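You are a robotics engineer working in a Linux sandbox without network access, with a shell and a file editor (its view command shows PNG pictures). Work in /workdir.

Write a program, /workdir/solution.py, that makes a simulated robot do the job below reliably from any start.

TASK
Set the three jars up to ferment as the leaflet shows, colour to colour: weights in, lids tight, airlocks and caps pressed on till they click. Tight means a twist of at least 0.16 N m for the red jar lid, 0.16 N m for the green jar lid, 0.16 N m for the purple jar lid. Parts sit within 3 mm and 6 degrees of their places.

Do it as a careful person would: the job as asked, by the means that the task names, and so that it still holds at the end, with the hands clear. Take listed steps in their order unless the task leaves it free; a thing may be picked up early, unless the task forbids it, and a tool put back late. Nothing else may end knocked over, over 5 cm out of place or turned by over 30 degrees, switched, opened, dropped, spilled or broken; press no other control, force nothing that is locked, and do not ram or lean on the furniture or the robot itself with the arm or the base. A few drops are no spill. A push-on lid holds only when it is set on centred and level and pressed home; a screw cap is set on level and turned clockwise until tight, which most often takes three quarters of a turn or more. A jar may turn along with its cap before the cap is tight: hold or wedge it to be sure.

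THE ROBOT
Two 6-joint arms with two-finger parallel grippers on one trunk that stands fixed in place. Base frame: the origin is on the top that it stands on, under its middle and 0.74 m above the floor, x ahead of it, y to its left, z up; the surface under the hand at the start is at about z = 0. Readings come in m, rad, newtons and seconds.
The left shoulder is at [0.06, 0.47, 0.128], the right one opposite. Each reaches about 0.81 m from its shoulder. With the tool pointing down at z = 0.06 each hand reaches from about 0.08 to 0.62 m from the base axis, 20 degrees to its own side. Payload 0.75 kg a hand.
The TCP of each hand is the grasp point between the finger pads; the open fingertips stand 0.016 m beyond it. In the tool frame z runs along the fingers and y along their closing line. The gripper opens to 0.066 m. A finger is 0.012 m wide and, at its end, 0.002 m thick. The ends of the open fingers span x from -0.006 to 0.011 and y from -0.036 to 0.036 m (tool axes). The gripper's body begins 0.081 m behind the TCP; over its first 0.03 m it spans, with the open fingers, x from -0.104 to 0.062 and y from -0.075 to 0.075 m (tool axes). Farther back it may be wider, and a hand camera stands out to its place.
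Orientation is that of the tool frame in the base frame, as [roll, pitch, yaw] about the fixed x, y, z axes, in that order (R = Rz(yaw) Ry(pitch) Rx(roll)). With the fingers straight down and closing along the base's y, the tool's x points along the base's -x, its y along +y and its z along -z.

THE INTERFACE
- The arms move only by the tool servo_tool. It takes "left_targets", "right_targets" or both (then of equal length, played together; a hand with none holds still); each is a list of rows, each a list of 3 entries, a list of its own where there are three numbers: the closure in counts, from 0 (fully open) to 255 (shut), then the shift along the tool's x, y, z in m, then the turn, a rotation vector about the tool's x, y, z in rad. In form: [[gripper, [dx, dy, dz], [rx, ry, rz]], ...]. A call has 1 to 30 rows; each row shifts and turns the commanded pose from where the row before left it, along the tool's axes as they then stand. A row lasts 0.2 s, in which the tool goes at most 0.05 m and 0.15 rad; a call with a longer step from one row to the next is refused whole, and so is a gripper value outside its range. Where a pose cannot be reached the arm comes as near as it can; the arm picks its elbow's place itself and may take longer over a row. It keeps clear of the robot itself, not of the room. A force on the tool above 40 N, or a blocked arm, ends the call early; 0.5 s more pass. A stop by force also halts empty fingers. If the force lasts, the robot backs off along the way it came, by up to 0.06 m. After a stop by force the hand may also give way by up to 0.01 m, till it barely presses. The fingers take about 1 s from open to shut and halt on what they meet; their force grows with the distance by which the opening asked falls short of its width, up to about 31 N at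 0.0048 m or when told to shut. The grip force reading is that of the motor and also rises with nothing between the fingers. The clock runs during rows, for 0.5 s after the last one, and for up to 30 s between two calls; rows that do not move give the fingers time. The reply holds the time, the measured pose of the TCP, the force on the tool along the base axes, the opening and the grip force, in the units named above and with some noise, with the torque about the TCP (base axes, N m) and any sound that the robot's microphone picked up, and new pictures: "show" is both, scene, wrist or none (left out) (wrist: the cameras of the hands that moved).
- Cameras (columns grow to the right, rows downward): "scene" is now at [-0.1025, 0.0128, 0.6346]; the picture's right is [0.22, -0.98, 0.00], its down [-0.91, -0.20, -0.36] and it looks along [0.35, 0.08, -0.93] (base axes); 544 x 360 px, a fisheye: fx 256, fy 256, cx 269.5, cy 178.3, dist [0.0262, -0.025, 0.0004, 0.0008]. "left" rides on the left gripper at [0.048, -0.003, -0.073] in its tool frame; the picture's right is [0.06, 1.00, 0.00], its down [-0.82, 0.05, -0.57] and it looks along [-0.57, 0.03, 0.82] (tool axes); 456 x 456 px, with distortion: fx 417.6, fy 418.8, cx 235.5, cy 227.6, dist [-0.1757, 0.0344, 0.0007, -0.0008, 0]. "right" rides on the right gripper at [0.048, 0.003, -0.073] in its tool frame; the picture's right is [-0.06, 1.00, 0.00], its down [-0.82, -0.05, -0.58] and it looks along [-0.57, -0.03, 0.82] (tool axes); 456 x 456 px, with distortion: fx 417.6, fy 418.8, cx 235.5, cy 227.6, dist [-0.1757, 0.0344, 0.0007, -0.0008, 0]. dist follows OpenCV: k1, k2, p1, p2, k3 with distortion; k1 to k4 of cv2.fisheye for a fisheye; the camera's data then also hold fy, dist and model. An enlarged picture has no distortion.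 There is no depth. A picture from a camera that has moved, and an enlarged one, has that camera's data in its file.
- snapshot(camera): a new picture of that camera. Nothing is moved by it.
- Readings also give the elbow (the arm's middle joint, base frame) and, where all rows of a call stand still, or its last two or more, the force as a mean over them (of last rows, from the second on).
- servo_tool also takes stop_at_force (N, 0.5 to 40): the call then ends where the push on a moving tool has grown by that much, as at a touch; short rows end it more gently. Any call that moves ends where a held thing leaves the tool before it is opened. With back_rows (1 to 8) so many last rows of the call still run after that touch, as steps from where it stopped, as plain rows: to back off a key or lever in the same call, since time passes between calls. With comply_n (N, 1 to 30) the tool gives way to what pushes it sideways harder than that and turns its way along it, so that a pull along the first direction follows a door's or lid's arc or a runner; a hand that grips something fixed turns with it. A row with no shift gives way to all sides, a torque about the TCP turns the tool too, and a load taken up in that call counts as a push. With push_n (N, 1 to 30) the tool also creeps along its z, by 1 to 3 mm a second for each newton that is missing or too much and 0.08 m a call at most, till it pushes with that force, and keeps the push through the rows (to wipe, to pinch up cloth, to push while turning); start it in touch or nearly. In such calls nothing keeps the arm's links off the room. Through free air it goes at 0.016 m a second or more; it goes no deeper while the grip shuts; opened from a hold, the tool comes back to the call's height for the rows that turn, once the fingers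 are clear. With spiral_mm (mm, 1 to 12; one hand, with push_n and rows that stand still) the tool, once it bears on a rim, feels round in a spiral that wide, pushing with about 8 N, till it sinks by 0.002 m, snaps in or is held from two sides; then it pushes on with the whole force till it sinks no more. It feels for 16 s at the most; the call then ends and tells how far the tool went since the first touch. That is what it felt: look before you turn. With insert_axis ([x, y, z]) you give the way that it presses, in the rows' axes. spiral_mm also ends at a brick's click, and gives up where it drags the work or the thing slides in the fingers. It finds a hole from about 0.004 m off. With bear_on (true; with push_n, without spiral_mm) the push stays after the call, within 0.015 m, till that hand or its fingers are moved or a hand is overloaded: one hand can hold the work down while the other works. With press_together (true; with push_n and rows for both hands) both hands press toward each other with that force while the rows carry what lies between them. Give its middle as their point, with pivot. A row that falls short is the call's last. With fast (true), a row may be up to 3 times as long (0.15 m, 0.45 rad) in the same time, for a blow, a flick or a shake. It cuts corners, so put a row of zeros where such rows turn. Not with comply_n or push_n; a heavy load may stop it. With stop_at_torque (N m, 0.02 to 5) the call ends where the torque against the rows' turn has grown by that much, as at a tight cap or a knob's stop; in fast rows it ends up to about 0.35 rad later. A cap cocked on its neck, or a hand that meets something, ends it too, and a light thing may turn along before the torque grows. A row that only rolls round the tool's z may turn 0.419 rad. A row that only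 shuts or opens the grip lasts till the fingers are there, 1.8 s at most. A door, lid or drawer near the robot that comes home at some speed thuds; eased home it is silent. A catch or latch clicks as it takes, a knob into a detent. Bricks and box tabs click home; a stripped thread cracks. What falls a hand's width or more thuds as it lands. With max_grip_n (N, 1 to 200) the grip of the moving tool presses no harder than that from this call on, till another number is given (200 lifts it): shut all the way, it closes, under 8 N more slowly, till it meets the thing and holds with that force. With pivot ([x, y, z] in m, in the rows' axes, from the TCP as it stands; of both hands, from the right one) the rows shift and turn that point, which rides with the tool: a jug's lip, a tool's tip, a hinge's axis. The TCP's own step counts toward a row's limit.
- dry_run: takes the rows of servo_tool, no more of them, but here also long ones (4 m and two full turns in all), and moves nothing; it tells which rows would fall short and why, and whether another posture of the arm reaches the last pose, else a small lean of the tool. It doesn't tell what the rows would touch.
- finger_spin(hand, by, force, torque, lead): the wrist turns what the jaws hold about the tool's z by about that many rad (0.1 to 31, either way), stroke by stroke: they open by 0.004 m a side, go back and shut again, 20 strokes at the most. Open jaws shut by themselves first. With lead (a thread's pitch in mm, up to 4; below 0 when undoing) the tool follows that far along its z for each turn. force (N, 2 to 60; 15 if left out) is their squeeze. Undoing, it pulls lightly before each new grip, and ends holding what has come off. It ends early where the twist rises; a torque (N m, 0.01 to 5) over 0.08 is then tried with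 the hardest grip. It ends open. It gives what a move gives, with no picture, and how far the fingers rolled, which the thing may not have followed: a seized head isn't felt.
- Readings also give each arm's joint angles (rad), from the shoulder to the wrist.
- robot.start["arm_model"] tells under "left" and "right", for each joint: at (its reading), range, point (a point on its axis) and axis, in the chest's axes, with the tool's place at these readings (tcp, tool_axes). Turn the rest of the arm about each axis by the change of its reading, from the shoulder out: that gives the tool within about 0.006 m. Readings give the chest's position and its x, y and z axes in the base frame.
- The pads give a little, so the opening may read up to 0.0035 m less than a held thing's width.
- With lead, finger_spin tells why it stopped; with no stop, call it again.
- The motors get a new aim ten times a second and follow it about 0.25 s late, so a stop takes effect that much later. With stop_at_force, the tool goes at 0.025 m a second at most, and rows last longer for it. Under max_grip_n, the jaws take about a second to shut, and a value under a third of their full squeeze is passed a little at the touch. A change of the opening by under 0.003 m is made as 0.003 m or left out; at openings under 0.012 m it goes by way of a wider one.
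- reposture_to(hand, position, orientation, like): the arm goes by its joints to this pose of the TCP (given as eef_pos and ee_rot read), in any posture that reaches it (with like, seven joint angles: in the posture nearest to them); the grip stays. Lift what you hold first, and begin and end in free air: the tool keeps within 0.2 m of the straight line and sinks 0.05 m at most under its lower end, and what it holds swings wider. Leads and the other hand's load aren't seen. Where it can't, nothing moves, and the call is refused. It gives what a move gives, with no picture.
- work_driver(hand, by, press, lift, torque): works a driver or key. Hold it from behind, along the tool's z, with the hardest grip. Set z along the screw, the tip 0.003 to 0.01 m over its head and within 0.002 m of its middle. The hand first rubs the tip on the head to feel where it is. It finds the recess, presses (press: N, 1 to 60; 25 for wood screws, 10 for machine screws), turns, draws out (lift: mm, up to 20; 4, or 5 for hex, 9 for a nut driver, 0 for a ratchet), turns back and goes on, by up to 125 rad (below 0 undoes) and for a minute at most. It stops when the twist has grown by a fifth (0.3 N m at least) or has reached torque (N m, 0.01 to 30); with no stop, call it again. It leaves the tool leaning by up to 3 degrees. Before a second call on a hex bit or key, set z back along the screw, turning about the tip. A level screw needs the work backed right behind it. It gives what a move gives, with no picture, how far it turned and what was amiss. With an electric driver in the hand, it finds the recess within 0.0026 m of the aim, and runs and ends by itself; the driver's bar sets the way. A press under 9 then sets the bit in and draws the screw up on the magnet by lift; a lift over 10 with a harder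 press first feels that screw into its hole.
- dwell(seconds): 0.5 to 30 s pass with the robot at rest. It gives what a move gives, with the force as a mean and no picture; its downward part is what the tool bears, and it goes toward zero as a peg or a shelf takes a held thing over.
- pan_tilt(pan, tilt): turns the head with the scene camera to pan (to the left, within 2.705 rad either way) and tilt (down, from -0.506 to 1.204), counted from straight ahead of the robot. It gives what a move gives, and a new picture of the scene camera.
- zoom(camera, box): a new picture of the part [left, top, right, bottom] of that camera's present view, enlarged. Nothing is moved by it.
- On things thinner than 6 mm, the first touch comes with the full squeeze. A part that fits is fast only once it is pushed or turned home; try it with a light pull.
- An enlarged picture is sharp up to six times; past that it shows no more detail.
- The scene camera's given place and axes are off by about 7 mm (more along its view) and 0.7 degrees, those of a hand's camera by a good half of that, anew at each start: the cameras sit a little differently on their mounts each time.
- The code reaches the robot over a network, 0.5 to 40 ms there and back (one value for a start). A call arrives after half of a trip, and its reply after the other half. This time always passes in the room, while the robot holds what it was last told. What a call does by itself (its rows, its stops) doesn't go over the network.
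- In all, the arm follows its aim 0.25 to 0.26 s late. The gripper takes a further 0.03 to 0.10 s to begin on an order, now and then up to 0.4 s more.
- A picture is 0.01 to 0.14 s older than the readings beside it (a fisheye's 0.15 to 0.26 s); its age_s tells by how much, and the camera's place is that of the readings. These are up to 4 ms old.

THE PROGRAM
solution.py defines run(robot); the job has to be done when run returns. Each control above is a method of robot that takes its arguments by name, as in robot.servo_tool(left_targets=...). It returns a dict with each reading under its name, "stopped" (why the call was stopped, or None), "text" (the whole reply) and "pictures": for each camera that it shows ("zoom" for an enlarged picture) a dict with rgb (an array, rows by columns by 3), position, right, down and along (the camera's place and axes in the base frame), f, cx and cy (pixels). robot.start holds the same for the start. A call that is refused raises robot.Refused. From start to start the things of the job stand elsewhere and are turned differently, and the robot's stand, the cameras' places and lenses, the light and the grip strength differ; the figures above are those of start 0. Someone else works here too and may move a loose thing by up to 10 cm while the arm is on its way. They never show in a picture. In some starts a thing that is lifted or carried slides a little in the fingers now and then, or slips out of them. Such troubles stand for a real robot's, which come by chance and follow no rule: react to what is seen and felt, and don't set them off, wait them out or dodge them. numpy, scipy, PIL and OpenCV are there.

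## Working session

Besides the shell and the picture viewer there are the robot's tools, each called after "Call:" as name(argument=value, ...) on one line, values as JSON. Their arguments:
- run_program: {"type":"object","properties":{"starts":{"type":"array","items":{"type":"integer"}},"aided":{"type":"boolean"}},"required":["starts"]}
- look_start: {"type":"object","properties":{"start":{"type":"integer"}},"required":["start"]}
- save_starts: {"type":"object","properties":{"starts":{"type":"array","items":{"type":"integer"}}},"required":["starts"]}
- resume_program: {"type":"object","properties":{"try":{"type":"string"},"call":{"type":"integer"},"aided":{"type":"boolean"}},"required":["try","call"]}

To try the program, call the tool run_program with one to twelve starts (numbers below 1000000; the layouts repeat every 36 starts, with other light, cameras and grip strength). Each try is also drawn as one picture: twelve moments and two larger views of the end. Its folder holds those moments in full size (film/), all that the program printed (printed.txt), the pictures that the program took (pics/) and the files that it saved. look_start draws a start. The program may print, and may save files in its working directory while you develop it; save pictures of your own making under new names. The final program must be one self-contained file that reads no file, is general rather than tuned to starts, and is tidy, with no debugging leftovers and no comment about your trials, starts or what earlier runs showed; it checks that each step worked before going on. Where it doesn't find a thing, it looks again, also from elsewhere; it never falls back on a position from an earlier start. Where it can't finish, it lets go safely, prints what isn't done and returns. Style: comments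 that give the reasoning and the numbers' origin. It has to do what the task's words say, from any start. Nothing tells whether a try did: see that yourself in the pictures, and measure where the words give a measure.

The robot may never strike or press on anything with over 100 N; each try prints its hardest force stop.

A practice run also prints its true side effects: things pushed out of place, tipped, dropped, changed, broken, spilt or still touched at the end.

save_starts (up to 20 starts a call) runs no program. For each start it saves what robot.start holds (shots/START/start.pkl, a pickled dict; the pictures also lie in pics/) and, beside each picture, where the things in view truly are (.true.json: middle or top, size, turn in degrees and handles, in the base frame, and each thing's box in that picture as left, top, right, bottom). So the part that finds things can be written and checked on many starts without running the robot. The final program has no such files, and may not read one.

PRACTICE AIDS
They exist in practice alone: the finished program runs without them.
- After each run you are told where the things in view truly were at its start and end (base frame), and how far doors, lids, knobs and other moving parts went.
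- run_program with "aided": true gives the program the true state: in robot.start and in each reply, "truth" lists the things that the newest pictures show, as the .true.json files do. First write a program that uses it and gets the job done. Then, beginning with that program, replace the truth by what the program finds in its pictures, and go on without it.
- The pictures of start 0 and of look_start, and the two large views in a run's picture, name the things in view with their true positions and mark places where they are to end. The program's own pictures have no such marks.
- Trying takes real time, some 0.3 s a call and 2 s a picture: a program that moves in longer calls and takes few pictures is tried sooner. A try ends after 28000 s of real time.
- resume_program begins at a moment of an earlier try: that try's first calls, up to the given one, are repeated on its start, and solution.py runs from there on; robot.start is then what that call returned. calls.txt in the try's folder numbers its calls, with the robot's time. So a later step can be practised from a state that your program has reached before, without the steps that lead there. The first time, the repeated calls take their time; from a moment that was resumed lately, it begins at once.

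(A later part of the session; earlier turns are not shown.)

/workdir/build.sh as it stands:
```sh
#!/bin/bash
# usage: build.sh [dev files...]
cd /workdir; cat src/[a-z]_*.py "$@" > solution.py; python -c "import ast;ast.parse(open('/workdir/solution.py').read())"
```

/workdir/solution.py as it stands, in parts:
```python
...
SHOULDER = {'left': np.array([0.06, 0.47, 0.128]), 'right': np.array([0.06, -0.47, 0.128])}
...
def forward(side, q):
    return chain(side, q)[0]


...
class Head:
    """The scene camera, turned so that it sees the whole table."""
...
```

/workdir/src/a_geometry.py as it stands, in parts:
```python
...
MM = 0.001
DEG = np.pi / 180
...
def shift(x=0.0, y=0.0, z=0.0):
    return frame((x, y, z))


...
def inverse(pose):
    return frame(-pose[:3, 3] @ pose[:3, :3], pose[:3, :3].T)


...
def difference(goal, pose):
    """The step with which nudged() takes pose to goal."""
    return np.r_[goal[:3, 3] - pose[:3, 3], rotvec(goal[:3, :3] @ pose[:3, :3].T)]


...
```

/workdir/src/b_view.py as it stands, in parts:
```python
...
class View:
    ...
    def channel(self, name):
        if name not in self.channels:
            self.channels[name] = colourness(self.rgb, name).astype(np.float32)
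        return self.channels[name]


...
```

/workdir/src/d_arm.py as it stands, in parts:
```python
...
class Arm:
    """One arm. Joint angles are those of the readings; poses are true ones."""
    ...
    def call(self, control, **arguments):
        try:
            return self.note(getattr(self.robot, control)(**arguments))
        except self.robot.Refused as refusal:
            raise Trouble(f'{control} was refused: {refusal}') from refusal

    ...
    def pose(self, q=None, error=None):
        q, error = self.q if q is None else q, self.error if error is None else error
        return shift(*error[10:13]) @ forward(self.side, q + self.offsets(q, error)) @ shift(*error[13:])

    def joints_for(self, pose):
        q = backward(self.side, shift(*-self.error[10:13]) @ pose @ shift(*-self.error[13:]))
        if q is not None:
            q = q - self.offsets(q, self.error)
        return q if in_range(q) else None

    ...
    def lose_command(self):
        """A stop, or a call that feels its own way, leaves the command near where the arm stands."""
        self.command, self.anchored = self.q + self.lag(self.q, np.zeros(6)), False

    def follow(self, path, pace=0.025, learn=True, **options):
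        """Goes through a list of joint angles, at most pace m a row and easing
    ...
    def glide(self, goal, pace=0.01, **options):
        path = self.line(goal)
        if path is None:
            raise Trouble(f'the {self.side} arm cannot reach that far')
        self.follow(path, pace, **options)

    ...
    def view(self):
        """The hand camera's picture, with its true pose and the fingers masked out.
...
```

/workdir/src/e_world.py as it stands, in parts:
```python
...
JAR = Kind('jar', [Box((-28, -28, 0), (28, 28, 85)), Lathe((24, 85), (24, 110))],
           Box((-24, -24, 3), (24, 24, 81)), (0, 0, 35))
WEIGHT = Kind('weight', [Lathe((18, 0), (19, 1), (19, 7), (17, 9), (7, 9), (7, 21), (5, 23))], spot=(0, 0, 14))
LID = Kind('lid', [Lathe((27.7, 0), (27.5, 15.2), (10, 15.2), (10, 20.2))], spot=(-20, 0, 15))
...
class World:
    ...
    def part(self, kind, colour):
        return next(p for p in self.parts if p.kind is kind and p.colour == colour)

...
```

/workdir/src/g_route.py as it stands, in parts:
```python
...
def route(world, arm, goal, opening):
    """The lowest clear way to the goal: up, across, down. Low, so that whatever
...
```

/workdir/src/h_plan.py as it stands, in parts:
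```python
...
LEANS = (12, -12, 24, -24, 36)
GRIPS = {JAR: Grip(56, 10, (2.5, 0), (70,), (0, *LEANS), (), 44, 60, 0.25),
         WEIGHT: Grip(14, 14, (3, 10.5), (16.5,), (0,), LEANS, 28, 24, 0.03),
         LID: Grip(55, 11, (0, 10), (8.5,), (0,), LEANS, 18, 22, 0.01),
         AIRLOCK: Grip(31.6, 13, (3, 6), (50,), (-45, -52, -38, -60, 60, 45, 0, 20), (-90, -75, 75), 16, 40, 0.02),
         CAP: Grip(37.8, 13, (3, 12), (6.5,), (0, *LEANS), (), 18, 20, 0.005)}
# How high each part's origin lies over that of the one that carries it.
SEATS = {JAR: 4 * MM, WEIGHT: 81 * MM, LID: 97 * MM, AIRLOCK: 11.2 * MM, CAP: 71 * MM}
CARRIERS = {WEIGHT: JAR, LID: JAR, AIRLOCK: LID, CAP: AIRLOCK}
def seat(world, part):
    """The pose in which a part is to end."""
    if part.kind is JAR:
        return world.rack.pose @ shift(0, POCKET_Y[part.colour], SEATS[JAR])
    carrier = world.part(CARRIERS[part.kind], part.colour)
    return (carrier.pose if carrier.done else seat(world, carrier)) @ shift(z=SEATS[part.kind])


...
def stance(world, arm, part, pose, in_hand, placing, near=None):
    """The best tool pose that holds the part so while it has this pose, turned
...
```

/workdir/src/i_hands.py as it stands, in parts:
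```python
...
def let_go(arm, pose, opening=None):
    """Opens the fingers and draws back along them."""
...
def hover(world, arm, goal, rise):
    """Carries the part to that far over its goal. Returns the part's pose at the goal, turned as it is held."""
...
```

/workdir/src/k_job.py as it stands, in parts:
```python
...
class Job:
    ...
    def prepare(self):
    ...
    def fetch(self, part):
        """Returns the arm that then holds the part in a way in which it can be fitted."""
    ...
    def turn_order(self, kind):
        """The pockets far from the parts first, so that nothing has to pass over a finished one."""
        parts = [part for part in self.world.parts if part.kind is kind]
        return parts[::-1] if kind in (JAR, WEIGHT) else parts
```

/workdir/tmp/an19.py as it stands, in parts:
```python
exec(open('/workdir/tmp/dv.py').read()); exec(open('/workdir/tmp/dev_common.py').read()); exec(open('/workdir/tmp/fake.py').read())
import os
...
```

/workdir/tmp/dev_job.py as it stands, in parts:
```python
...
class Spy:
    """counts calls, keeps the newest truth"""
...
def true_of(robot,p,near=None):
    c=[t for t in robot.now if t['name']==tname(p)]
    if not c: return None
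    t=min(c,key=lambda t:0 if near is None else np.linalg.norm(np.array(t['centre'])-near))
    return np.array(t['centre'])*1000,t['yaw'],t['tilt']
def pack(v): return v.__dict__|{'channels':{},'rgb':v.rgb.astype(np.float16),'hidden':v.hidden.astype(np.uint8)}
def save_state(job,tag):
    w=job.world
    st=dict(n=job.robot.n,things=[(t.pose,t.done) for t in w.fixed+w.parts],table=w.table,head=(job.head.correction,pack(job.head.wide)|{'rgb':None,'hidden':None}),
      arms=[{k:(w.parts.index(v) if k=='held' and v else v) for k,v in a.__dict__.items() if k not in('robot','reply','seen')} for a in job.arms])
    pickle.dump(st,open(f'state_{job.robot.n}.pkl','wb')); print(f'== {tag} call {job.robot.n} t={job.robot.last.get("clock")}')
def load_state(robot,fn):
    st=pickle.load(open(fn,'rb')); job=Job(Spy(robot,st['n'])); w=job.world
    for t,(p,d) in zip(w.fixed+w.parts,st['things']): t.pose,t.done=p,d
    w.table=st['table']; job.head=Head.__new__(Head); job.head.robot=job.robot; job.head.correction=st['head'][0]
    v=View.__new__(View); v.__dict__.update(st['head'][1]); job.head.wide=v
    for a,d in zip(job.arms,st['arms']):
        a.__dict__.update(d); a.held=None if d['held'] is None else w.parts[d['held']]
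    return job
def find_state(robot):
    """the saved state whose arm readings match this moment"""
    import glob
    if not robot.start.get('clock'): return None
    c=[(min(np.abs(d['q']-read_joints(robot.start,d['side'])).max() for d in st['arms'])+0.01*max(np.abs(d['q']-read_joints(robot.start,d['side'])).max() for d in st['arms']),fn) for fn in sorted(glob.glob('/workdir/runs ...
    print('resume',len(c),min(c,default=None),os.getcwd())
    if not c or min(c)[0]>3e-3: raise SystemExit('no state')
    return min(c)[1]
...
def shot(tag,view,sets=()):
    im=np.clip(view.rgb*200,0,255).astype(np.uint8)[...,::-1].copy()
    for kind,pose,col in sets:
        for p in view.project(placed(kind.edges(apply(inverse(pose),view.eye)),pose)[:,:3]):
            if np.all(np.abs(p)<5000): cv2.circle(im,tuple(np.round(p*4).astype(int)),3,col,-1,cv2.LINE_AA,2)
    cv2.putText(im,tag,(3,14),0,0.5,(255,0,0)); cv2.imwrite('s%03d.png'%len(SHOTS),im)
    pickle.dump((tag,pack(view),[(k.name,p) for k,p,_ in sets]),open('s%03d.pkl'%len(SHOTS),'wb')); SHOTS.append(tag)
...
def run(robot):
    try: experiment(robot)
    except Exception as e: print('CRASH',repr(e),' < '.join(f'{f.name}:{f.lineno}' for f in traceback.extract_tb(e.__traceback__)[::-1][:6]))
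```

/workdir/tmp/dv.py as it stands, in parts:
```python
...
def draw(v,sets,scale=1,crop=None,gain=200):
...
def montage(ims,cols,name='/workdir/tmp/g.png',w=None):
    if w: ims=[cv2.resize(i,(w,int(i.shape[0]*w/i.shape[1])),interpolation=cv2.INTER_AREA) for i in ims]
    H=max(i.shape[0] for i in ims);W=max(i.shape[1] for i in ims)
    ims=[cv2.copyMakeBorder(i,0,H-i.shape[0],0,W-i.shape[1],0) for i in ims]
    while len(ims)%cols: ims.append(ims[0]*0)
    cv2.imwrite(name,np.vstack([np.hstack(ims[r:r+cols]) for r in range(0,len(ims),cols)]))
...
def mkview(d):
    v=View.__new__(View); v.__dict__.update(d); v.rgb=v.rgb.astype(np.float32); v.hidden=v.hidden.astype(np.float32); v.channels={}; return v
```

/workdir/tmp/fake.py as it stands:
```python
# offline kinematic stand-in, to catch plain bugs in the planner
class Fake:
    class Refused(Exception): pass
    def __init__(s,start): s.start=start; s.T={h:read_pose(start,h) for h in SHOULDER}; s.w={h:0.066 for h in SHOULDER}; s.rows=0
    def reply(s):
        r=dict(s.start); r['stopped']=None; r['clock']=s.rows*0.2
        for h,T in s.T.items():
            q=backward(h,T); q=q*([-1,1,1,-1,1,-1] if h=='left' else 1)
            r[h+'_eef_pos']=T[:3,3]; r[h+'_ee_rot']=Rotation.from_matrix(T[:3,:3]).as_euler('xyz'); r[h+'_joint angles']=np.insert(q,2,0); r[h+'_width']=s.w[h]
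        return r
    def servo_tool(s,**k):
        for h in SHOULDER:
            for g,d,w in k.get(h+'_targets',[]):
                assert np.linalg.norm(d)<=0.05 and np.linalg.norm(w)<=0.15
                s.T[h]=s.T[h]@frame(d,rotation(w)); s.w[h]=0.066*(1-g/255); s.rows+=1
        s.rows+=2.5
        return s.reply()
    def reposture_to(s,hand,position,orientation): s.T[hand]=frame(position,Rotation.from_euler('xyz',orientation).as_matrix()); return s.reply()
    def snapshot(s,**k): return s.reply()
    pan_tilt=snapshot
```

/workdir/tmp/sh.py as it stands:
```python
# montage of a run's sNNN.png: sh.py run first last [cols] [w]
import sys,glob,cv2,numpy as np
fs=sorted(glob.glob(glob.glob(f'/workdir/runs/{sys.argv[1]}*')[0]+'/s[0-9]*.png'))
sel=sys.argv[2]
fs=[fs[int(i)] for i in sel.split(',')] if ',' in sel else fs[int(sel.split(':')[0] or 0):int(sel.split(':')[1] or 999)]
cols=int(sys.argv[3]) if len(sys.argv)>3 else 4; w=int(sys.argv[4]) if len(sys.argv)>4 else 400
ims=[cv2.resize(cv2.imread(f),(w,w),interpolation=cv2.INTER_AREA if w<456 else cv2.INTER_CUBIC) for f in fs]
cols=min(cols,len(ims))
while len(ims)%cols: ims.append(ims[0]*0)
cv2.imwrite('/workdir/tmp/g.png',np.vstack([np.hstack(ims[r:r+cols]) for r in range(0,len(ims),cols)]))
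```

Call:
resume_program(try="014_start14", call=48, aided=true)

```text
start 14: the program ran to its end; ended at 218 s after 64 calls; force stops 0; side effects: none; picture: runs/017_start14/film.png
truly, at the start (base frame, m): jar of peppers middle [0.171, 0.065, 0.055], turned -3.0 degrees; glass weight middle [0.428, 0.072, 0.012], turned 10.0 degrees; jar of pickles middle [0.552, 0.387, 0.055], turned -95.0 degrees; glass weight middle [0.418, 0.26, 0.012], turned -151.0 degrees; jar of beets middle [0.313, 0.256, 0.055], turned 143.0 degrees; glass weight middle [0.177, 0.322, 0.012], turned -168.0 degrees; red jar lid middle [0.157, -0.324, 0.011], turned 60.0 degrees; red airlock middle [0.276, -0.468, 0.016], turned -132.0 degrees; red airlock cap middle [0.25, 0.047, 0.007], turned 94.0 degrees; green jar lid middle [0.216, -0.113, 0.011], turned -167.0 degrees; green airlock middle [0.448, -0.181, 0.016], turned 141.0 degrees; green airlock cap middle [0.296, -0.211, 0.007], turned -105.0 degrees; purple jar lid middle [0.32, -0.321, 0.011], turned -77.0 degrees; purple airlock middle [0.498, -0.304, 0.016], turned -14.0 degrees; purple airlock cap middle [0.235, -0.247, 0.007], turned 81.0 degrees; leaflet middle [0.632, 0.106, 0.133], turned -82.0 degrees
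truly, at the end (base frame, m): jar of peppers middle [0.092, 0.067, 0.028], turned 179.0 degrees; jar of pickles middle [0.35, -0.001, 0.065], turned 0.0 degrees; jar of beets middle [0.35, -0.105, 0.065], turned -1.0 degrees; glass weight middle [0.177, 0.322, 0.012], turned -168.0 degrees; red jar lid middle [0.157, -0.324, 0.011], turned 60.0 degrees; red airlock middle [0.276, -0.468, 0.016], turned -132.0 degrees; red airlock cap middle [0.25, 0.047, 0.007], turned 94.0 degrees; green jar lid middle [0.216, -0.113, 0.011], turned -167.0 degrees; green airlock middle [0.448, -0.181, 0.016], turned 141.0 degrees; green airlock cap middle [0.296, -0.211, 0.007], turned -105.0 degrees; purple jar lid middle [0.32, -0.321, 0.011], turned -77.0 degrees; purple airlock middle [0.498, -0.304, 0.016], turned -14.0 degrees; purple airlock cap middle [0.235, -0.247, 0.007], turned 81.0 degrees; leaflet middle [0.632, 0.106, 0.133], turned -82.0 degrees; airlock block middle [0.42, -0.325, 0.011], turned -90.0 degrees
resume 3 (np.float64(0.0006854737424108648), '/workdir/runs/014_start14/state_48.pkl') /workdir/runs/017_start14
rack [340.9  -0.5   0. ]
== purple jar call 48 t=106.2
  sight purple jar [-3.2 -2.9  0.7]
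  hold purple jar w=55.7 share 0.90 [-1.5  0.5  2.9] [-0.2 -0.9  0.4]
  hold purple jar w=55.7 share 0.87 [-1.5  0.1  1.2] [-0.1 -1.5  0.3]
   left hover off [ 0.6 -0.7 42.7] [-0.1  0.   0.2] F [ 15.6 -25.5  -3.1] w 55.7  
   true (array([ 350., -106.,   99.]), 0.0, 3) [ 340.7 -106.2   47. ]
   h30 off [ 0.  -0.7 30.6] [-0.   0.   0.1] F [ 3.3 -5.4  4.1] w 55.7  
   h22 off [-0.6 -2.1 23.9] [-0.4  0.1  0.1] F [ 3.3 -6.8  3.6] w 55.7  
   h8 off [-0.4 -2.1 10.3] [-0.5  0.1  0.2] F [ 2.8 -5.3  7.1] w 55.7  
   h0 off [ 0.2 -3.1  9.9] [-1.  -0.   0.2] F [ 7.2 -9.  13.6] w 55.7  
   h-4 off [ 0.2 -3.5  9.6] [-1.2 -0.1  0.2] F [ 3.3 -1.4 14.9] w 55.7  
   true (array([ 350., -105.,   65.]), -1.0, 0)
== green jar call 75 t=152.0
  sight green jar [3.4 0.6 1.4]
  hold green jar w=55.7 share 0.86 [-0.   0.2  4.1] [-0.1  1.2 -0.3]
  hold green jar w=55.7 share 0.91 [-1.6  0.3 -1.5] [ 0.1 -1.6 -0.1]
   left hover off [ 0.3  0.8 42.8] [0.2 0.2 0.2] F [ 13.8 -25.2  -3.5] w 55.7  
   true (array([348.,   1., 100.]), 0.0, 1) [340.9   0.9  47.5]
   h30 off [-0.2 -0.  29.3] [0.1 0.  0.2] F [ 3.3 -3.4  2.2] w 55.7  
   h22 off [-0.2 -0.1 23.1] [ 0.1  0.1 -0.1] F [ 1.3 -5.5  3.3] w 55.7  
   h8 off [ 0.5 -0.1  9.2] [ 0.1 -0.1  0.1] F [ 1.9 -4.1  3.9] w 55.7  
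   h0 off [ 2.3 -0.7  8. ] [-0.1 -0.4 -0. ] F [  5.7 -11.9  16.1] w 55.7  
   h-4 off [ 2.9 -1.1  8. ] [-0.5 -0.9 -0.2] F [  4.  -11.8  19. ] w 55.7  
   true (array([350.,  -1.,  65.]), 0.0, 0)
== red jar call 101 t=200.8
  sight red jar [-3.  -0.3  1. ]
  hold red jar w=55.7 share 0.85 [ 1.5 -0.   1.5] [-0.2  0.7 -0.3]
CRASH Stopped('the left arm was stopped: stopped in row 8 (left hand): the held thing left the tool; the commanded pose is now the measured one') send:485 < follow:510 < travel:1026 < hover:1393 < experiment:1547 < run:1534
```

```bash
cd /workdir && python tmp/sh.py 017 0: 5 360; tail -12 runs/017_start14/calls.txt; cp tmp/g.png tmp/g2.png; python -c "
import cv2;a=cv2.imread('runs/017_start14/film.png');print(a.shape);cv2.imwrite('tmp/g.png',a)"
```

```text
101 200.8 s servo_tool
102 204.4 s servo_tool
103 205.1 s servo_tool
104 206.9 s servo_tool
105 207.6 s servo_tool
106 210.6 s servo_tool
107 211.3 s servo_tool
108 212.0 s servo_tool
109 213.4 s servo_tool
110 214.7 s servo_tool
111 215.4 s servo_tool
112 217.8 s servo_tool
(1000, 1280, 3)
```

View /workdir/tmp/g2.png

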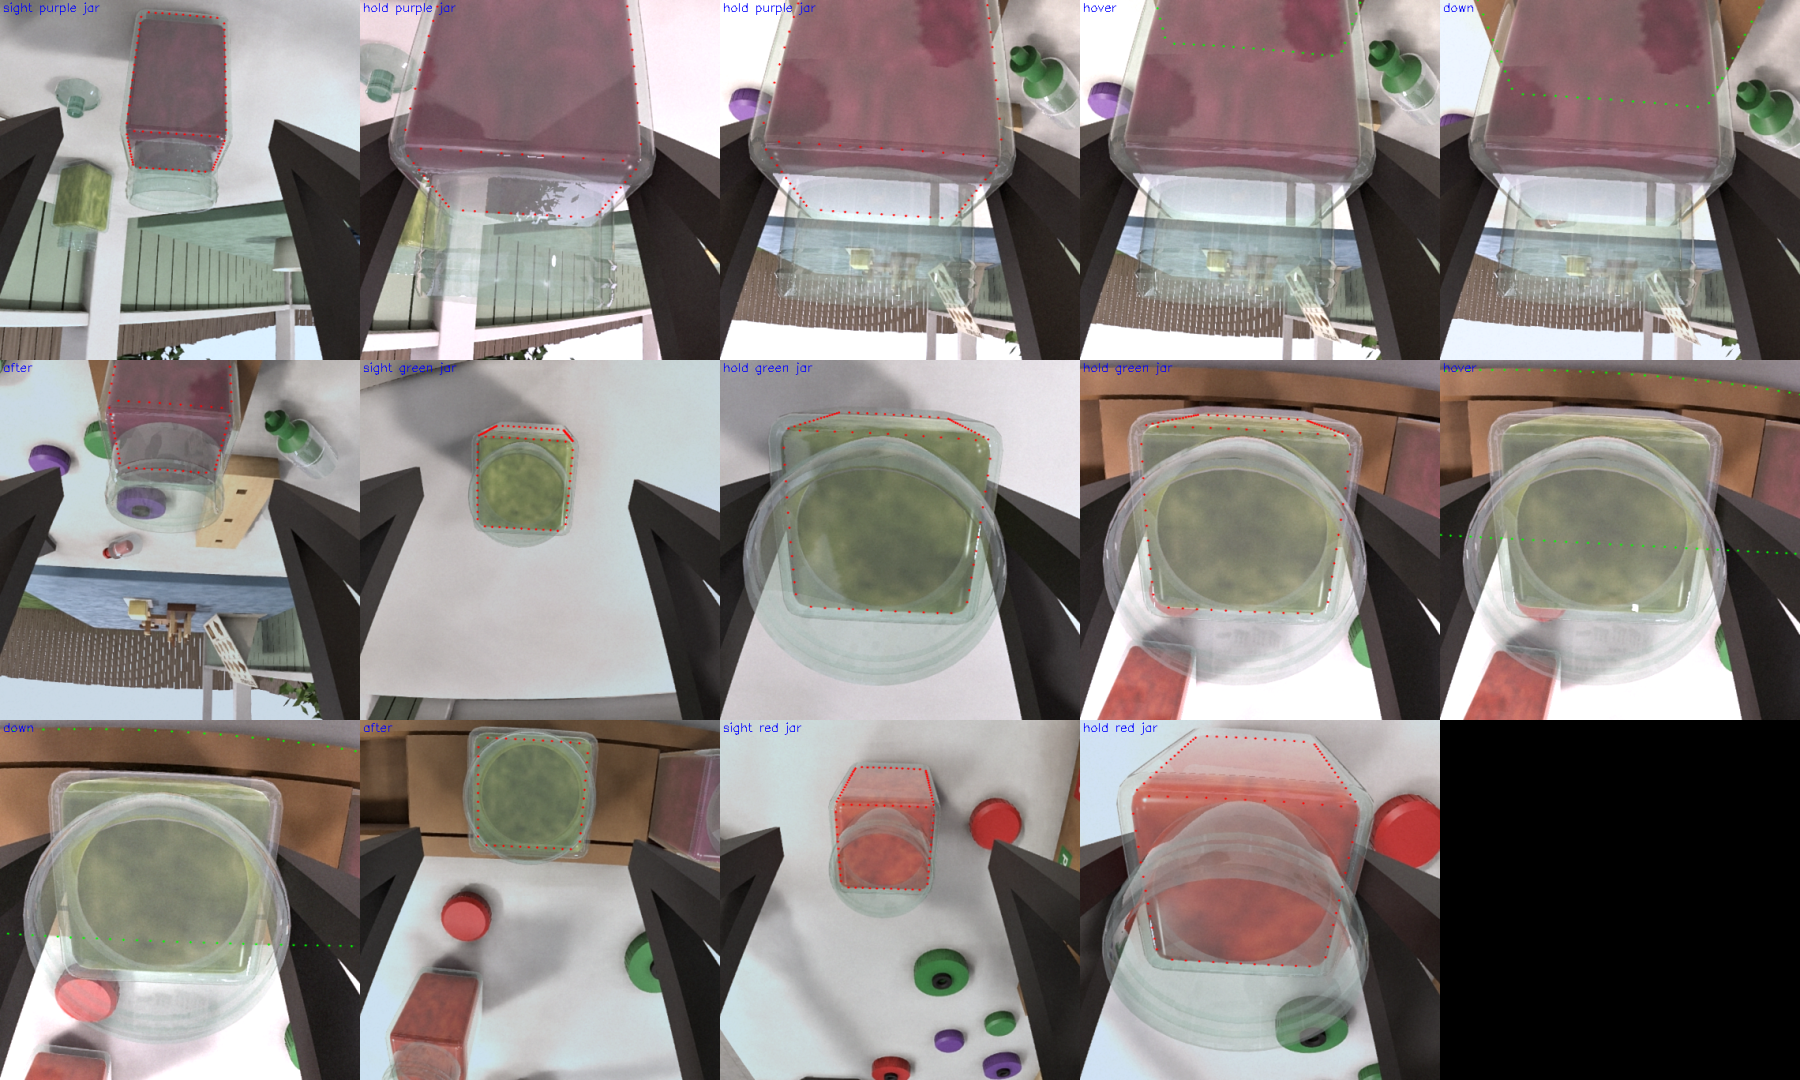

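View /workdir/tmp/g.png

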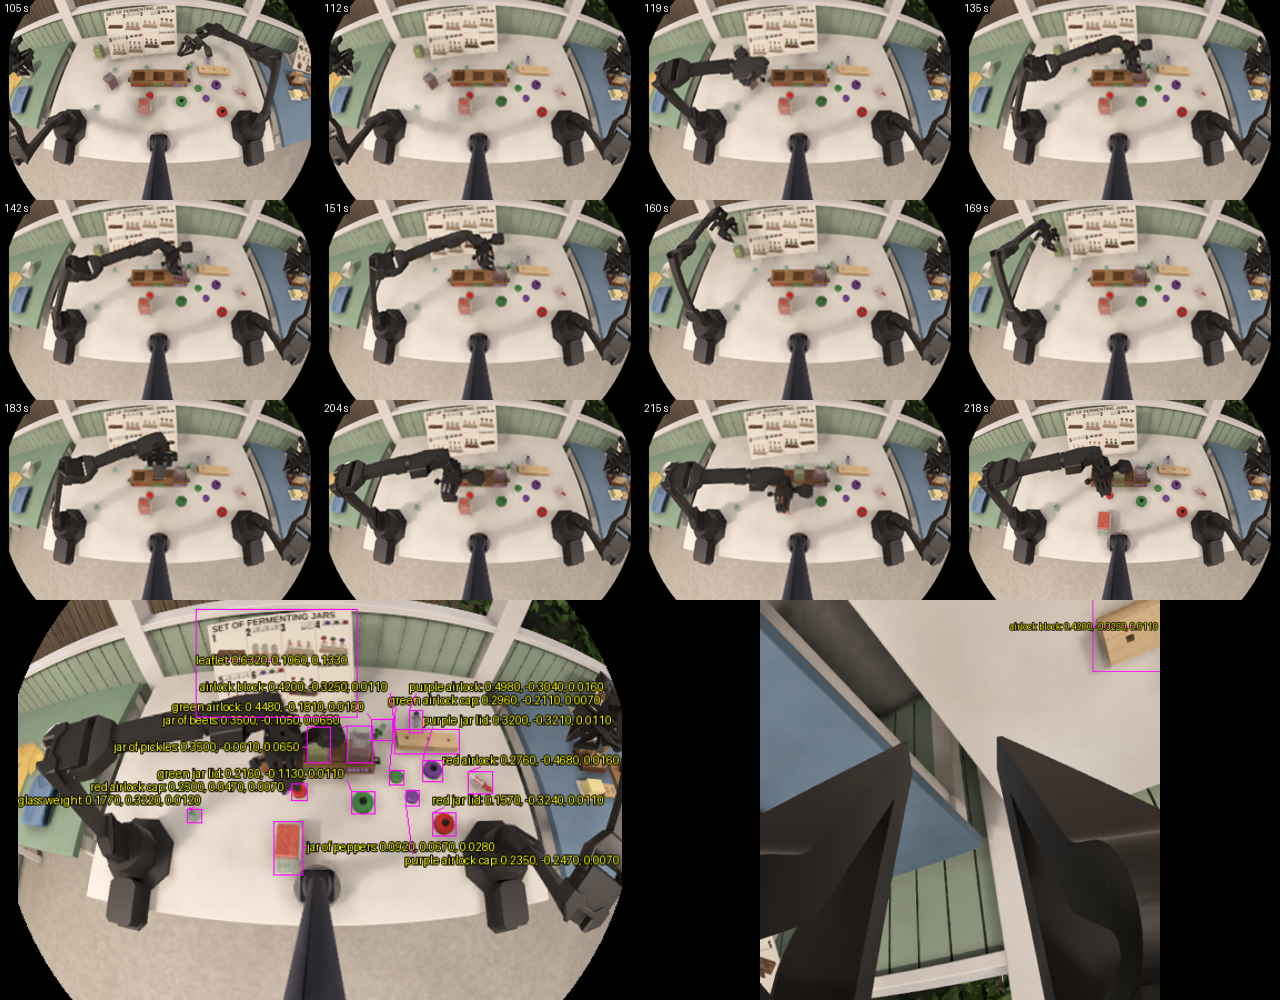

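```bash
cd /workdir && sed -i 's/SEATS = {JAR: 4 \* MM/SEATS = {JAR: 10 * MM/; s/(), 44, 60, 0.25)/(), 38, 60, 0.25)/' src/h_plan.py && cat > tmp/exp3.py <<'E'
def experiment(robot):
    job=load_state(robot,find_state(robot)); w=job.world; R=job.robot
    p=w.part(JAR,'red'); a=job.fetch(p)
    tool=stance(w,a,p,seat(w,p),a.in_hand,True)[1]
    path=route(w,a,a.joints_for(shift(z=0.038)@tool),0.056)
    print(np.array([np.r_[a.pose(q)[:3,3]/MM,(a.pose(q)@a.in_hand)[:3,2]*57,q[5]/DEG] for q in path[::3]]))
    for q in path[:14]:
        try: a.follow([q],0.018,show='both')
        except Stopped as e: print(e)
        print((a.pose()@a.in_hand)[:3,3]/MM,true_of(R,p),a.opening,a.reply['left_finger_force'],a.reply['clock'])
        if a.opening<0.05: break
    print(a.reply['text'][-600:])
E
./build.sh tmp/dev_job.py tmp/exp3.py
```

```text
(no output)
```

Call:
resume_program(try="017_start14", call=101, aided=true)

```text
start 14: the program ran to its end; ended at 230 s after 22 calls; force stops 0; side effects: ferment pepper jar is still touched; picture: runs/018_start14/film.png
truly, at the start (base frame, m): jar of peppers middle [0.171, 0.065, 0.055], turned -3.0 degrees; glass weight middle [0.428, 0.072, 0.012], turned 10.0 degrees; jar of pickles middle [0.552, 0.387, 0.055], turned -95.0 degrees; glass weight middle [0.418, 0.26, 0.012], turned -151.0 degrees; jar of beets middle [0.313, 0.256, 0.055], turned 143.0 degrees; glass weight middle [0.177, 0.322, 0.012], turned -168.0 degrees; red jar lid middle [0.157, -0.324, 0.011], turned 60.0 degrees; red airlock middle [0.276, -0.468, 0.016], turned -132.0 degrees; red airlock cap middle [0.25, 0.047, 0.007], turned 94.0 degrees; green jar lid middle [0.216, -0.113, 0.011], turned -167.0 degrees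; green airlock middle [0.448, -0.181, 0.016], turned 141.0 degrees; green airlock cap middle [0.296, -0.211, 0.007], turned -105.0 degrees; purple jar lid middle [0.32, -0.321, 0.011], turned -77.0 degrees; purple airlock middle [0.498, -0.304, 0.016], turned -14.0 degrees; purple airlock cap middle [0.235, -0.247, 0.007], turned 81.0 degrees; leaflet middle [0.632, 0.106, 0.133], turned -82.0 degrees
truly, at the end (base frame, m): jar of peppers middle [0.301, 0.086, 0.125], turned -1.0 degrees; glass weight middle [0.428, 0.072, 0.012], turned 10.0 degrees; jar of pickles middle [0.35, -0.001, 0.065], turned 0.0 degrees; glass weight middle [0.418, 0.26, 0.012], turned -151.0 degrees; jar of beets middle [0.35, -0.105, 0.065], turned -1.0 degrees; glass weight middle [0.177, 0.322, 0.012], turned -168.0 degrees; red jar lid middle [0.157, -0.324, 0.011], turned 60.0 degrees; red airlock middle [0.276, -0.468, 0.016], turned -132.0 degrees; red airlock cap middle [0.25, 0.047, 0.007], turned 94.0 degrees; green jar lid middle [0.216, -0.113, 0.011], turned -167.0 degrees; green airlock middle [0.448, -0.181, 0.016], turned 141.0 degrees; green airlock cap middle [0.296, -0.211, 0.007], turned -105.0 degrees; purple jar lid middle [0.32, -0.321, 0.011], turned -77.0 degrees; purple airlock middle [0.498, -0.304, 0.016], turned -14.0 degrees; purple airlock cap middle [0.235, -0.247, 0.007], turned 81.0 degrees; leaflet middle [0.632, 0.106, 0.133], turned -82.0 degrees
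resume 6 (np.float64(0.0008930871833846221), '/workdir/runs/017_start14/state_101.pkl') /workdir/runs/018_start14
  sight red jar [-3.3 -0.7  0.5]
  hold red jar w=55.7 share 0.84 [ 1.4 -0.1  1.1] [ 0.1  0.9 -0.3]
[[161.7  62.4  90.8   0.1  -0.7  57.   16.7]
 [161.7  62.5 120.8   0.1  -0.7  57.   16.7]
 [177.8  62.4 141.    0.    0.   57.   18.6]
 [227.   66.6 141.4   0.    0.   57.   24.3]
 [276.5  77.1 141.4   0.    0.   57.   30.1]
 [325.5  94.1 141.    0.    0.   57.   35.8]
 [341.6 101.3 119.6   0.    0.   57.   37.8]]
[161.9  66.4  18. ] (array([171.,  66.,  72.]), -2.0, 0) 0.0557 32.9 215.3
[162.1  67.   29.5] (array([171.,  67.,  84.]), -2.0, 0) 0.0557 32.9 216.4
[161.9  67.3  39.6] (array([171.,  67.,  94.]), -2.0, 0) 0.0557 32.6 217.5
[162.   66.4  49.5] (array([171.,  66., 104.]), -2.0, 0) 0.0557 32.7 218.6
[160.5  66.6  59.1] (array([169.,  66., 113.]), -2.0, 1) 0.0557 32.6 219.8
[160.7  65.6  69. ] (array([170.,  65., 123.]), -3.0, 1) 0.0557 32.7 220.9
[177.3  66.4  70. ] (array([186.,  67., 124.]), -2.0, 0) 0.0557 32.2 222.0
[194.1  67.1  67.6] (array([203.,  68., 122.]), -2.0, 0) 0.0557 32.7 223.1
[210.1  67.2  68.2] (array([219.,  68., 122.]), -2.0, 0) 0.0557 32.8 224.3
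[226.8  70.4  70. ] (array([235.,  71., 124.]), -1.0, 1) 0.0557 33.4 225.4
[243.8  72.2  69.4] (array([252.,  73., 124.]), -1.0, 0) 0.0557 32.6 226.5
[259.5  76.4  69.8] (array([268.,  77., 124.]), -1.0, 0) 0.0557 32.8 227.6
[276.3  80.4  69.9] (array([284.,  81., 124.]), -1.0, 1) 0.0557 32.9 228.8
[293.6  85.2  70.6] (array([301.,  86., 125.]), -1.0, 1) 0.0557 32.8 229.9
int angles: [0.997, 0.323, 0.0, 1.412, 0.073, 1.365, -0.56]
left_elbow: [0.143, 0.3428, 0.3938]
right_eef_pos: [0.1987, -0.5384, 0.33]
right_ee_rot: [-3.14, 0.295, 2.684]
right_contact_force: [-0.3, 0.2, -0.4]
right_wrist_torque: [0.0, 0.01, -0.03]
right_width: 0.0246
right_finger_force: 0.0
right_joint angles: [-0.456, -0.784, 0.0, 1.874, -0.002, 1.756, 0.0]
right_elbow: [-0.0919, -0.395, 0.3829]
left joints allow a turn about the tool's z of: [2.443, -3.491]
chest position: [-0.0001, 0.0002, 0.128]
chest axes: [[1.0, 0.0, 0.0], [0.0, 1.0, 0.0], [0.0, 0.0, 1.0]]
head pan, tilt: [0.002, 1.101]
```

```bash
cd /workdir
cat >> tmp/dev_job.py <<'E'
SENDS=[]
_sd=Arm.send
def _send(self,commands,**o):
    try: _sd(self,commands,**o)
    finally:
        r=self.reply; SENDS.append((self.side,self.anchored,self.command.copy(),self.q.copy(),np.r_[r[self.side+'_contact_force'],r[self.side+'_wrist_torque']],self.robot.n))
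        pickle.dump(SENDS,open('sends.pkl','wb'))
Arm.send=_send
def extra(r): return [l for l in r['text'].splitlines() if not l.startswith(('left','right','chest','head','clock','picture'))]
def state(a,tag,goal=None,in_hand=None):
    r=a.reply; s=a.side; d=None if goal is None else difference(a.pose()@(a.in_hand if in_hand is None else in_hand),goal)
    print('  ',tag,'' if goal is None else 'off %s %s'%(d[:3]/MM,d[3:]/DEG),'F',np.array(r[s+'_contact_force']).round(),'w %.1f'%(r[s+'_width']/MM),extra(r) or '')
E
cat > tmp/exp2.py <<'E'
def experiment(robot):
    fn=find_state(robot)
    if fn: job=load_state(robot,fn)
    else:
        job=Job(Spy(robot)); job.prepare()
    w=job.world; R=job.robot
    for kind in (JAR,WEIGHT,LID):
      for p in job.turn_order(kind):
        if p.done: continue
        save_state(job,str(p))
        a=job.fetch(p); g=GRIPS[kind]
        goal=hover(w,a,seat(w,p),g.rise); state(a,a.side+' hover',goal)
        v=a.view(); print('   true',true_of(R,p,goal[:3,3]),(a.pose()@a.in_hand)[:3,3]/MM); shot('hover',v,[(kind,a.pose()@a.in_hand,(0,255,0))])
        if kind is LID: save_state(job,'hover')
        for h in {JAR:(0.02,-0.002),WEIGHT:(0.016,0.005),LID:(0.01,0.006,0.002,-0.002)}[kind]:
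            a.glide(shift(z=h)@goal@inverse(a.in_hand),0.004,learn=False); state(a,'h%d'%(h/MM),goal)
        v=a.view(); shot('down',v); print('   true',true_of(R,p,goal[:3,3]))
        if kind is LID:
            for k in range(3):
                a.call('finger_spin',hand=a.side,by=9,force=15,torque=0.25,lead=3); a.lose_command(); a.grip=0; state(a,'spin',goal)
                v=a.view(); shot('spun',v); print('   true',true_of(R,p,goal[:3,3]),a.reply['clock'])
                break
        let_go(a,goal,None if kind is not WEIGHT else 0.019); p.done=True
        v=a.view(); shot('after',v,[(kind,goal,(0,0,255))]); print('   true',true_of(R,p,goal[:3,3]))
    save_state(job,'end')
E
./build.sh tmp/dev_job.py tmp/exp2.py
```

```text
(no output)
```

Call:
resume_program(try="017_start14", call=101, aided=true)

```text
start 14: the program ran to its end; ended at 201 s after 0 calls; force stops 0; side effects: none; picture: runs/019_start14/film.png
truly, at the start (base frame, m): jar of peppers middle [0.171, 0.065, 0.055], turned -3.0 degrees; glass weight middle [0.428, 0.072, 0.012], turned 10.0 degrees; jar of pickles middle [0.552, 0.387, 0.055], turned -95.0 degrees; glass weight middle [0.418, 0.26, 0.012], turned -151.0 degrees; jar of beets middle [0.313, 0.256, 0.055], turned 143.0 degrees; glass weight middle [0.177, 0.322, 0.012], turned -168.0 degrees; red jar lid middle [0.157, -0.324, 0.011], turned 60.0 degrees; red airlock middle [0.276, -0.468, 0.016], turned -132.0 degrees; red airlock cap middle [0.25, 0.047, 0.007], turned 94.0 degrees; green jar lid middle [0.216, -0.113, 0.011], turned -167.0 degrees; green airlock middle [0.448, -0.181, 0.016], turned 141.0 degrees; green airlock cap middle [0.296, -0.211, 0.007], turned -105.0 degrees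; purple jar lid middle [0.32, -0.321, 0.011], turned -77.0 degrees; purple airlock middle [0.498, -0.304, 0.016], turned -14.0 degrees; purple airlock cap middle [0.235, -0.247, 0.007], turned 81.0 degrees; leaflet middle [0.632, 0.106, 0.133], turned -82.0 degrees
truly, at the end (base frame, m): jar of peppers middle [0.171, 0.065, 0.055], turned -3.0 degrees; glass weight middle [0.428, 0.072, 0.012], turned 10.0 degrees; jar of pickles middle [0.35, -0.001, 0.065], turned 0.0 degrees; glass weight middle [0.418, 0.26, 0.012], turned -151.0 degrees; jar of beets middle [0.35, -0.105, 0.065], turned -1.0 degrees; glass weight middle [0.177, 0.322, 0.012], turned -168.0 degrees; red jar lid middle [0.157, -0.324, 0.011], turned 60.0 degrees; red airlock middle [0.276, -0.468, 0.016], turned -132.0 degrees; red airlock cap middle [0.25, 0.047, 0.007], turned 94.0 degrees; green jar lid middle [0.216, -0.113, 0.011], turned -167.0 degrees; green airlock middle [0.448, -0.181, 0.016], turned 141.0 degrees; green airlock cap middle [0.296, -0.211, 0.007], turned -105.0 degrees; purple jar lid middle [0.32, -0.321, 0.011], turned -77.0 degrees; purple airlock middle [0.498, -0.304, 0.016], turned -14.0 degrees; purple airlock cap middle [0.235, -0.247, 0.007], turned 81.0 degrees; leaflet middle [0.632, 0.106, 0.133], turned -82.0 degrees
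resume 6 (np.float64(0.0008930871833846221), '/workdir/runs/017_start14/state_101.pkl') /workdir/runs/019_start14
CRASH AttributeError("'NoneType' object has no attribute 'astype'") pack:1489 < save_state:1492 < experiment:1557 < run:1534
```

```bash
cd /workdir && python - <<'E'
p='/workdir/tmp/dev_job.py'; s=open(p).read()
s=s.replace("pack(job.head.wide)|{'rgb':None,'hidden':None}","job.head.wide.__dict__|{'rgb':None,'hidden':None,'channels':{}}")
open(p,'w').write(s)
E
cat > tmp/smoke.py <<'E'
# runs solution.py's experiment offline from a saved state, with stubs for seeing
import sys,os,pickle,tempfile
fn=os.path.abspath(sys.argv[1]); os.chdir(tempfile.mkdtemp())
exec(compile(open('/workdir/solution.py').read(),'solution.py','exec')); exec(open('/workdir/tmp/fake.py').read())
start=pickle.load(open('/workdir/shots/14/start.pkl','rb')); st=pickle.load(open(fn,'rb'))
r=Fake(start); r.T={d['side']:forward(d['side'],d['q']) for d in st['arms']}; r.start=r.reply()
_rep=r.reply
def rep():
    x=_rep()
    for h in SHOULDER:
        if r.w[h]<0.001: x[h+'_width']=W[0]
    x['text']='click'; return x
r.reply=rep; W=[0]
r.finger_spin=r.dwell=lambda **k: rep()
find_state=lambda robot: fn
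_pk=pick
def pick(world,arm,part,in_hand): W[0]=GRIPS[part.kind].width; return _pk(world,arm,part,in_hand)
refine=lambda views,thing,pose,*a,**k:(pose,1.0)
_si=lambda world,views,part: part.pose
Head.map=lambda s:None; survey=lambda *a:{}
Arm.lag=lambda s,q,way: np.zeros(6)
import io,contextlib
b=io.StringIO()
with contextlib.redirect_stdout(b): run(r)
print('\n'.join(b.getvalue().splitlines()[-int(sys.argv[2]) if len(sys.argv)>2 else -4:]))
E
./build.sh tmp/dev_job.py tmp/exp2.py; time python tmp/smoke.py runs/017_start14/state_101.pkl
```

```text
  sight weight for the purple jar [0. 0. 0.]
  sight weight for the purple jar [0. 0. 0.]
  sight weight for the purple jar [0. 0. 0.]
CRASH Trouble('the weight for the purple jar seems to be somewhere else at each look') approach:1337 < pick:1358 < pick:17 < move_aside:1446 < fetch:1454 < experiment:1558
real	0m6.166s
user	0m6.060s
sys	0m0.288s
```

```bash
cd /workdir && python - <<'E'
p='/workdir/tmp/smoke.py'; s=open(p).read()
s=s.replace("r.T={d['side']:forward(d['side'],d['q'])","r.T={d['side']:forward(d['side'],d['command'])")
open(p,'w').write(s)
E
time python tmp/smoke.py runs/017_start14/state_101.pkl
```

```text
   spin off [ 0.1 -0.1 -2. ] [-0. -0.  0.] F [-0. -0. -1.] w 55.0 ['click']
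   true None 238.9
   true None
== end call 258 t=241.8
real	0m13.742s
user	0m13.426s
sys	0m0.479s
```

Call:
resume_program(try="017_start14", call=101, aided=true)

```text
start 14: the program ran to its end; ended at 276 s after 40 calls; force stops 0; side effects: none; picture: runs/020_start14/film.png
truly, at the start (base frame, m): jar of peppers middle [0.171, 0.065, 0.055], turned -3.0 degrees; glass weight middle [0.428, 0.072, 0.012], turned 10.0 degrees; jar of pickles middle [0.552, 0.387, 0.055], turned -95.0 degrees; glass weight middle [0.418, 0.26, 0.012], turned -151.0 degrees; jar of beets middle [0.313, 0.256, 0.055], turned 143.0 degrees; glass weight middle [0.177, 0.322, 0.012], turned -168.0 degrees; red jar lid middle [0.157, -0.324, 0.011], turned 60.0 degrees; red airlock middle [0.276, -0.468, 0.016], turned -132.0 degrees; red airlock cap middle [0.25, 0.047, 0.007], turned 94.0 degrees; green jar lid middle [0.216, -0.113, 0.011], turned -167.0 degrees; green airlock middle [0.448, -0.181, 0.016], turned 141.0 degrees; green airlock cap middle [0.296, -0.211, 0.007], turned -105.0 degrees; purple jar lid middle [0.32, -0.321, 0.011], turned -77.0 degrees; purple airlock middle [0.498, -0.304, 0.016], turned -14.0 degrees; purple airlock cap middle [0.235, -0.247, 0.007], turned 81.0 degrees; leaflet middle [0.632, 0.106, 0.133], turned -82.0 degrees
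truly, at the end (base frame, m): jar of peppers middle [0.35, 0.105, 0.065], turned 0.0 degrees; glass weight middle [0.19, -0.025, 0.012], turned 161.0 degrees; jar of pickles middle [0.35, -0.001, 0.065], turned 0.0 degrees; glass weight middle [0.418, 0.26, 0.012], turned -151.0 degrees; jar of beets middle [0.35, -0.105, 0.065], turned -1.0 degrees; glass weight middle [0.177, 0.322, 0.012], turned -168.0 degrees; red jar lid middle [0.157, -0.324, 0.011], turned 60.0 degrees; red airlock middle [0.276, -0.468, 0.016], turned -132.0 degrees; red airlock cap middle [0.25, 0.047, 0.007], turned 94.0 degrees; green jar lid middle [0.216, -0.113, 0.011], turned -167.0 degrees; green airlock middle [0.448, -0.181, 0.016], turned 141.0 degrees; green airlock cap middle [0.296, -0.211, 0.007], turned -105.0 degrees; purple jar lid middle [0.32, -0.321, 0.011], turned -77.0 degrees; purple airlock middle [0.498, -0.304, 0.016], turned -14.0 degrees; purple airlock cap middle [0.235, -0.247, 0.007], turned 81.0 degrees
resume 6 (np.float64(0.0008930871833846221), '/workdir/runs/017_start14/state_101.pkl') /workdir/runs/020_start14
== red jar call 101 t=200.8
  sight red jar [-3.2 -1.  -0.1]
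  hold red jar w=55.7 share 0.84 [1.5 0.2 0.3] [-0.1  0.5 -0.2]
  hold red jar w=55.7 share 0.84 [ 0.  -0.4 -0. ] [0.2 0.  0.3]
   left hover off [ 0.3 -0.8 38.5] [-0.3 -0.1 -0. ] F [ 15. -17.  -3.] w 55.7 
   true (array([350., 105., 103.]), 0.0, 0) [341.8 103.7  48.4]
   h20 off [-0.1  0.3 19.9] [0.1 0.1 0.3] F [ 1. -2.  2.] w 55.7 
   h-2 off [ 0.1 -0.8  0.1] [0.  0.1 0.3] F [ 7. -9. 13.] w 55.7 
   true (array([350., 105.,  65.]), 0.0, 0)
   true (array([350., 105.,  65.]), 0.0, 0)
== weight for the purple jar call 121 t=230.7
  sight weight for the purple jar [-1.   0.2 -1.1]
  hold weight for the purple jar w=12.4 share 0.86 [ 0.5  0.4 -0.3] [ 0.1 -0.4 -0.1]
  hold weight for the purple jar w=12.4 share 0.78 [ 0.8 -0.7  0.3] [-0.2 -0.1  0.1]
CRASH Lost('the weight for the purple jar is not where it was') sight:1308 < sight:1525 < approach:1329 < pick:1358 < fetch:1457 < experiment:1558
```

```bash
cd /workdir && python tmp/sh.py 020 6: 4 456
```

```text
(no output)
```

View /workdir/tmp/g.png

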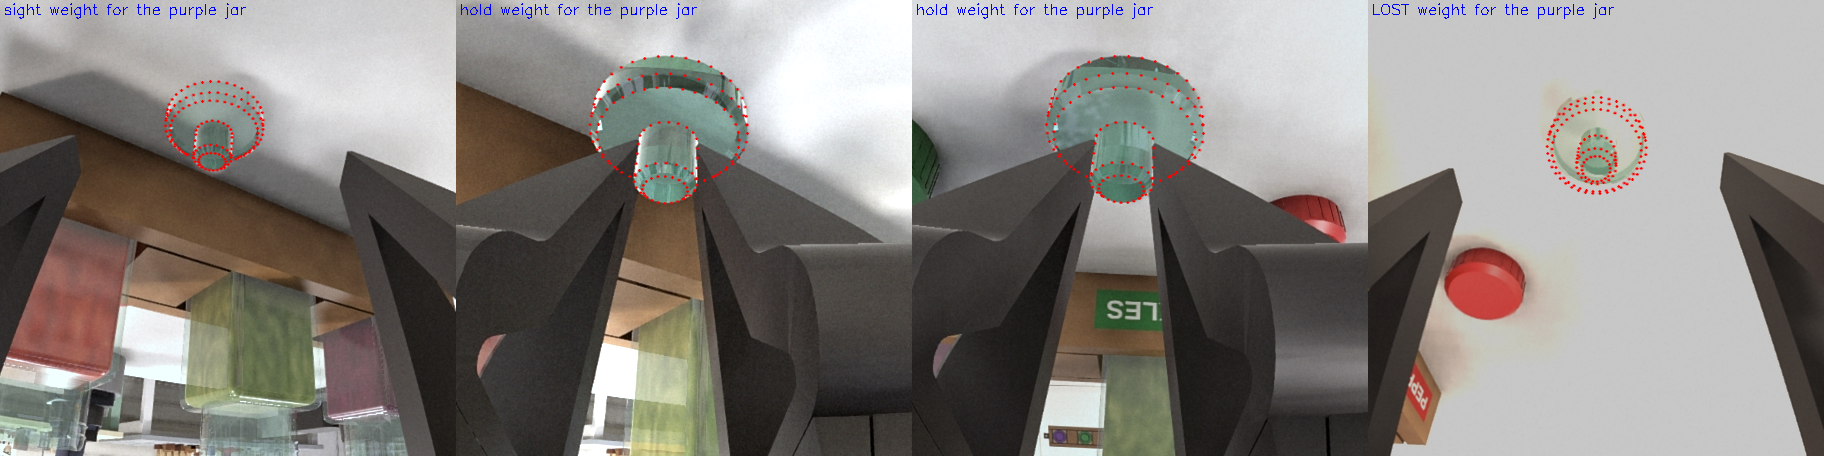

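```bash
cd /workdir && cat > tmp/an20.py <<'E'
exec(open('/workdir/tmp/dv.py').read())
tag,d,sets=pickle.load(open('runs/020_start14/s009.pkl','rb')); v=mkview(d); print(v.white)
raw=v.rgb*v.white
for x,y in ((228,110),(200,135),(255,135),(228,140),(228,165),(188,150),(268,150),(228,188),(185,110),(300,150)): print((x,y),raw[y,x].round())
crop=(160,80,300,210); ims=[draw(v,[],4,crop,240)]
r,g,b=v.rgb.transpose(2,0,1)
for ch in (v.channel('glass'),(g-r)+0.5*(1-b)-(r-g).clip(0)*3):
    u=copy.copy(v); u.rgb=np.repeat((ch*8+0.3)[...,None],3,2); ims.append(draw(u,[],4,crop))
montage(ims,3)
E
python tmp/an20.py
```

```text
[256. 256. 256.]
(228, 110) [252. 255. 232.]
(200, 135) [242. 245. 221.]
(255, 135) [254. 254. 250.]
(228, 140) [184. 223. 192.]
(228, 165) [174. 212. 180.]
(188, 150) [196. 215. 187.]
(268, 150) [248. 252. 228.]
(228, 188) [255. 255. 254.]
(185, 110) [255. 250. 234.]
(300, 150) [255. 255. 255.]
```

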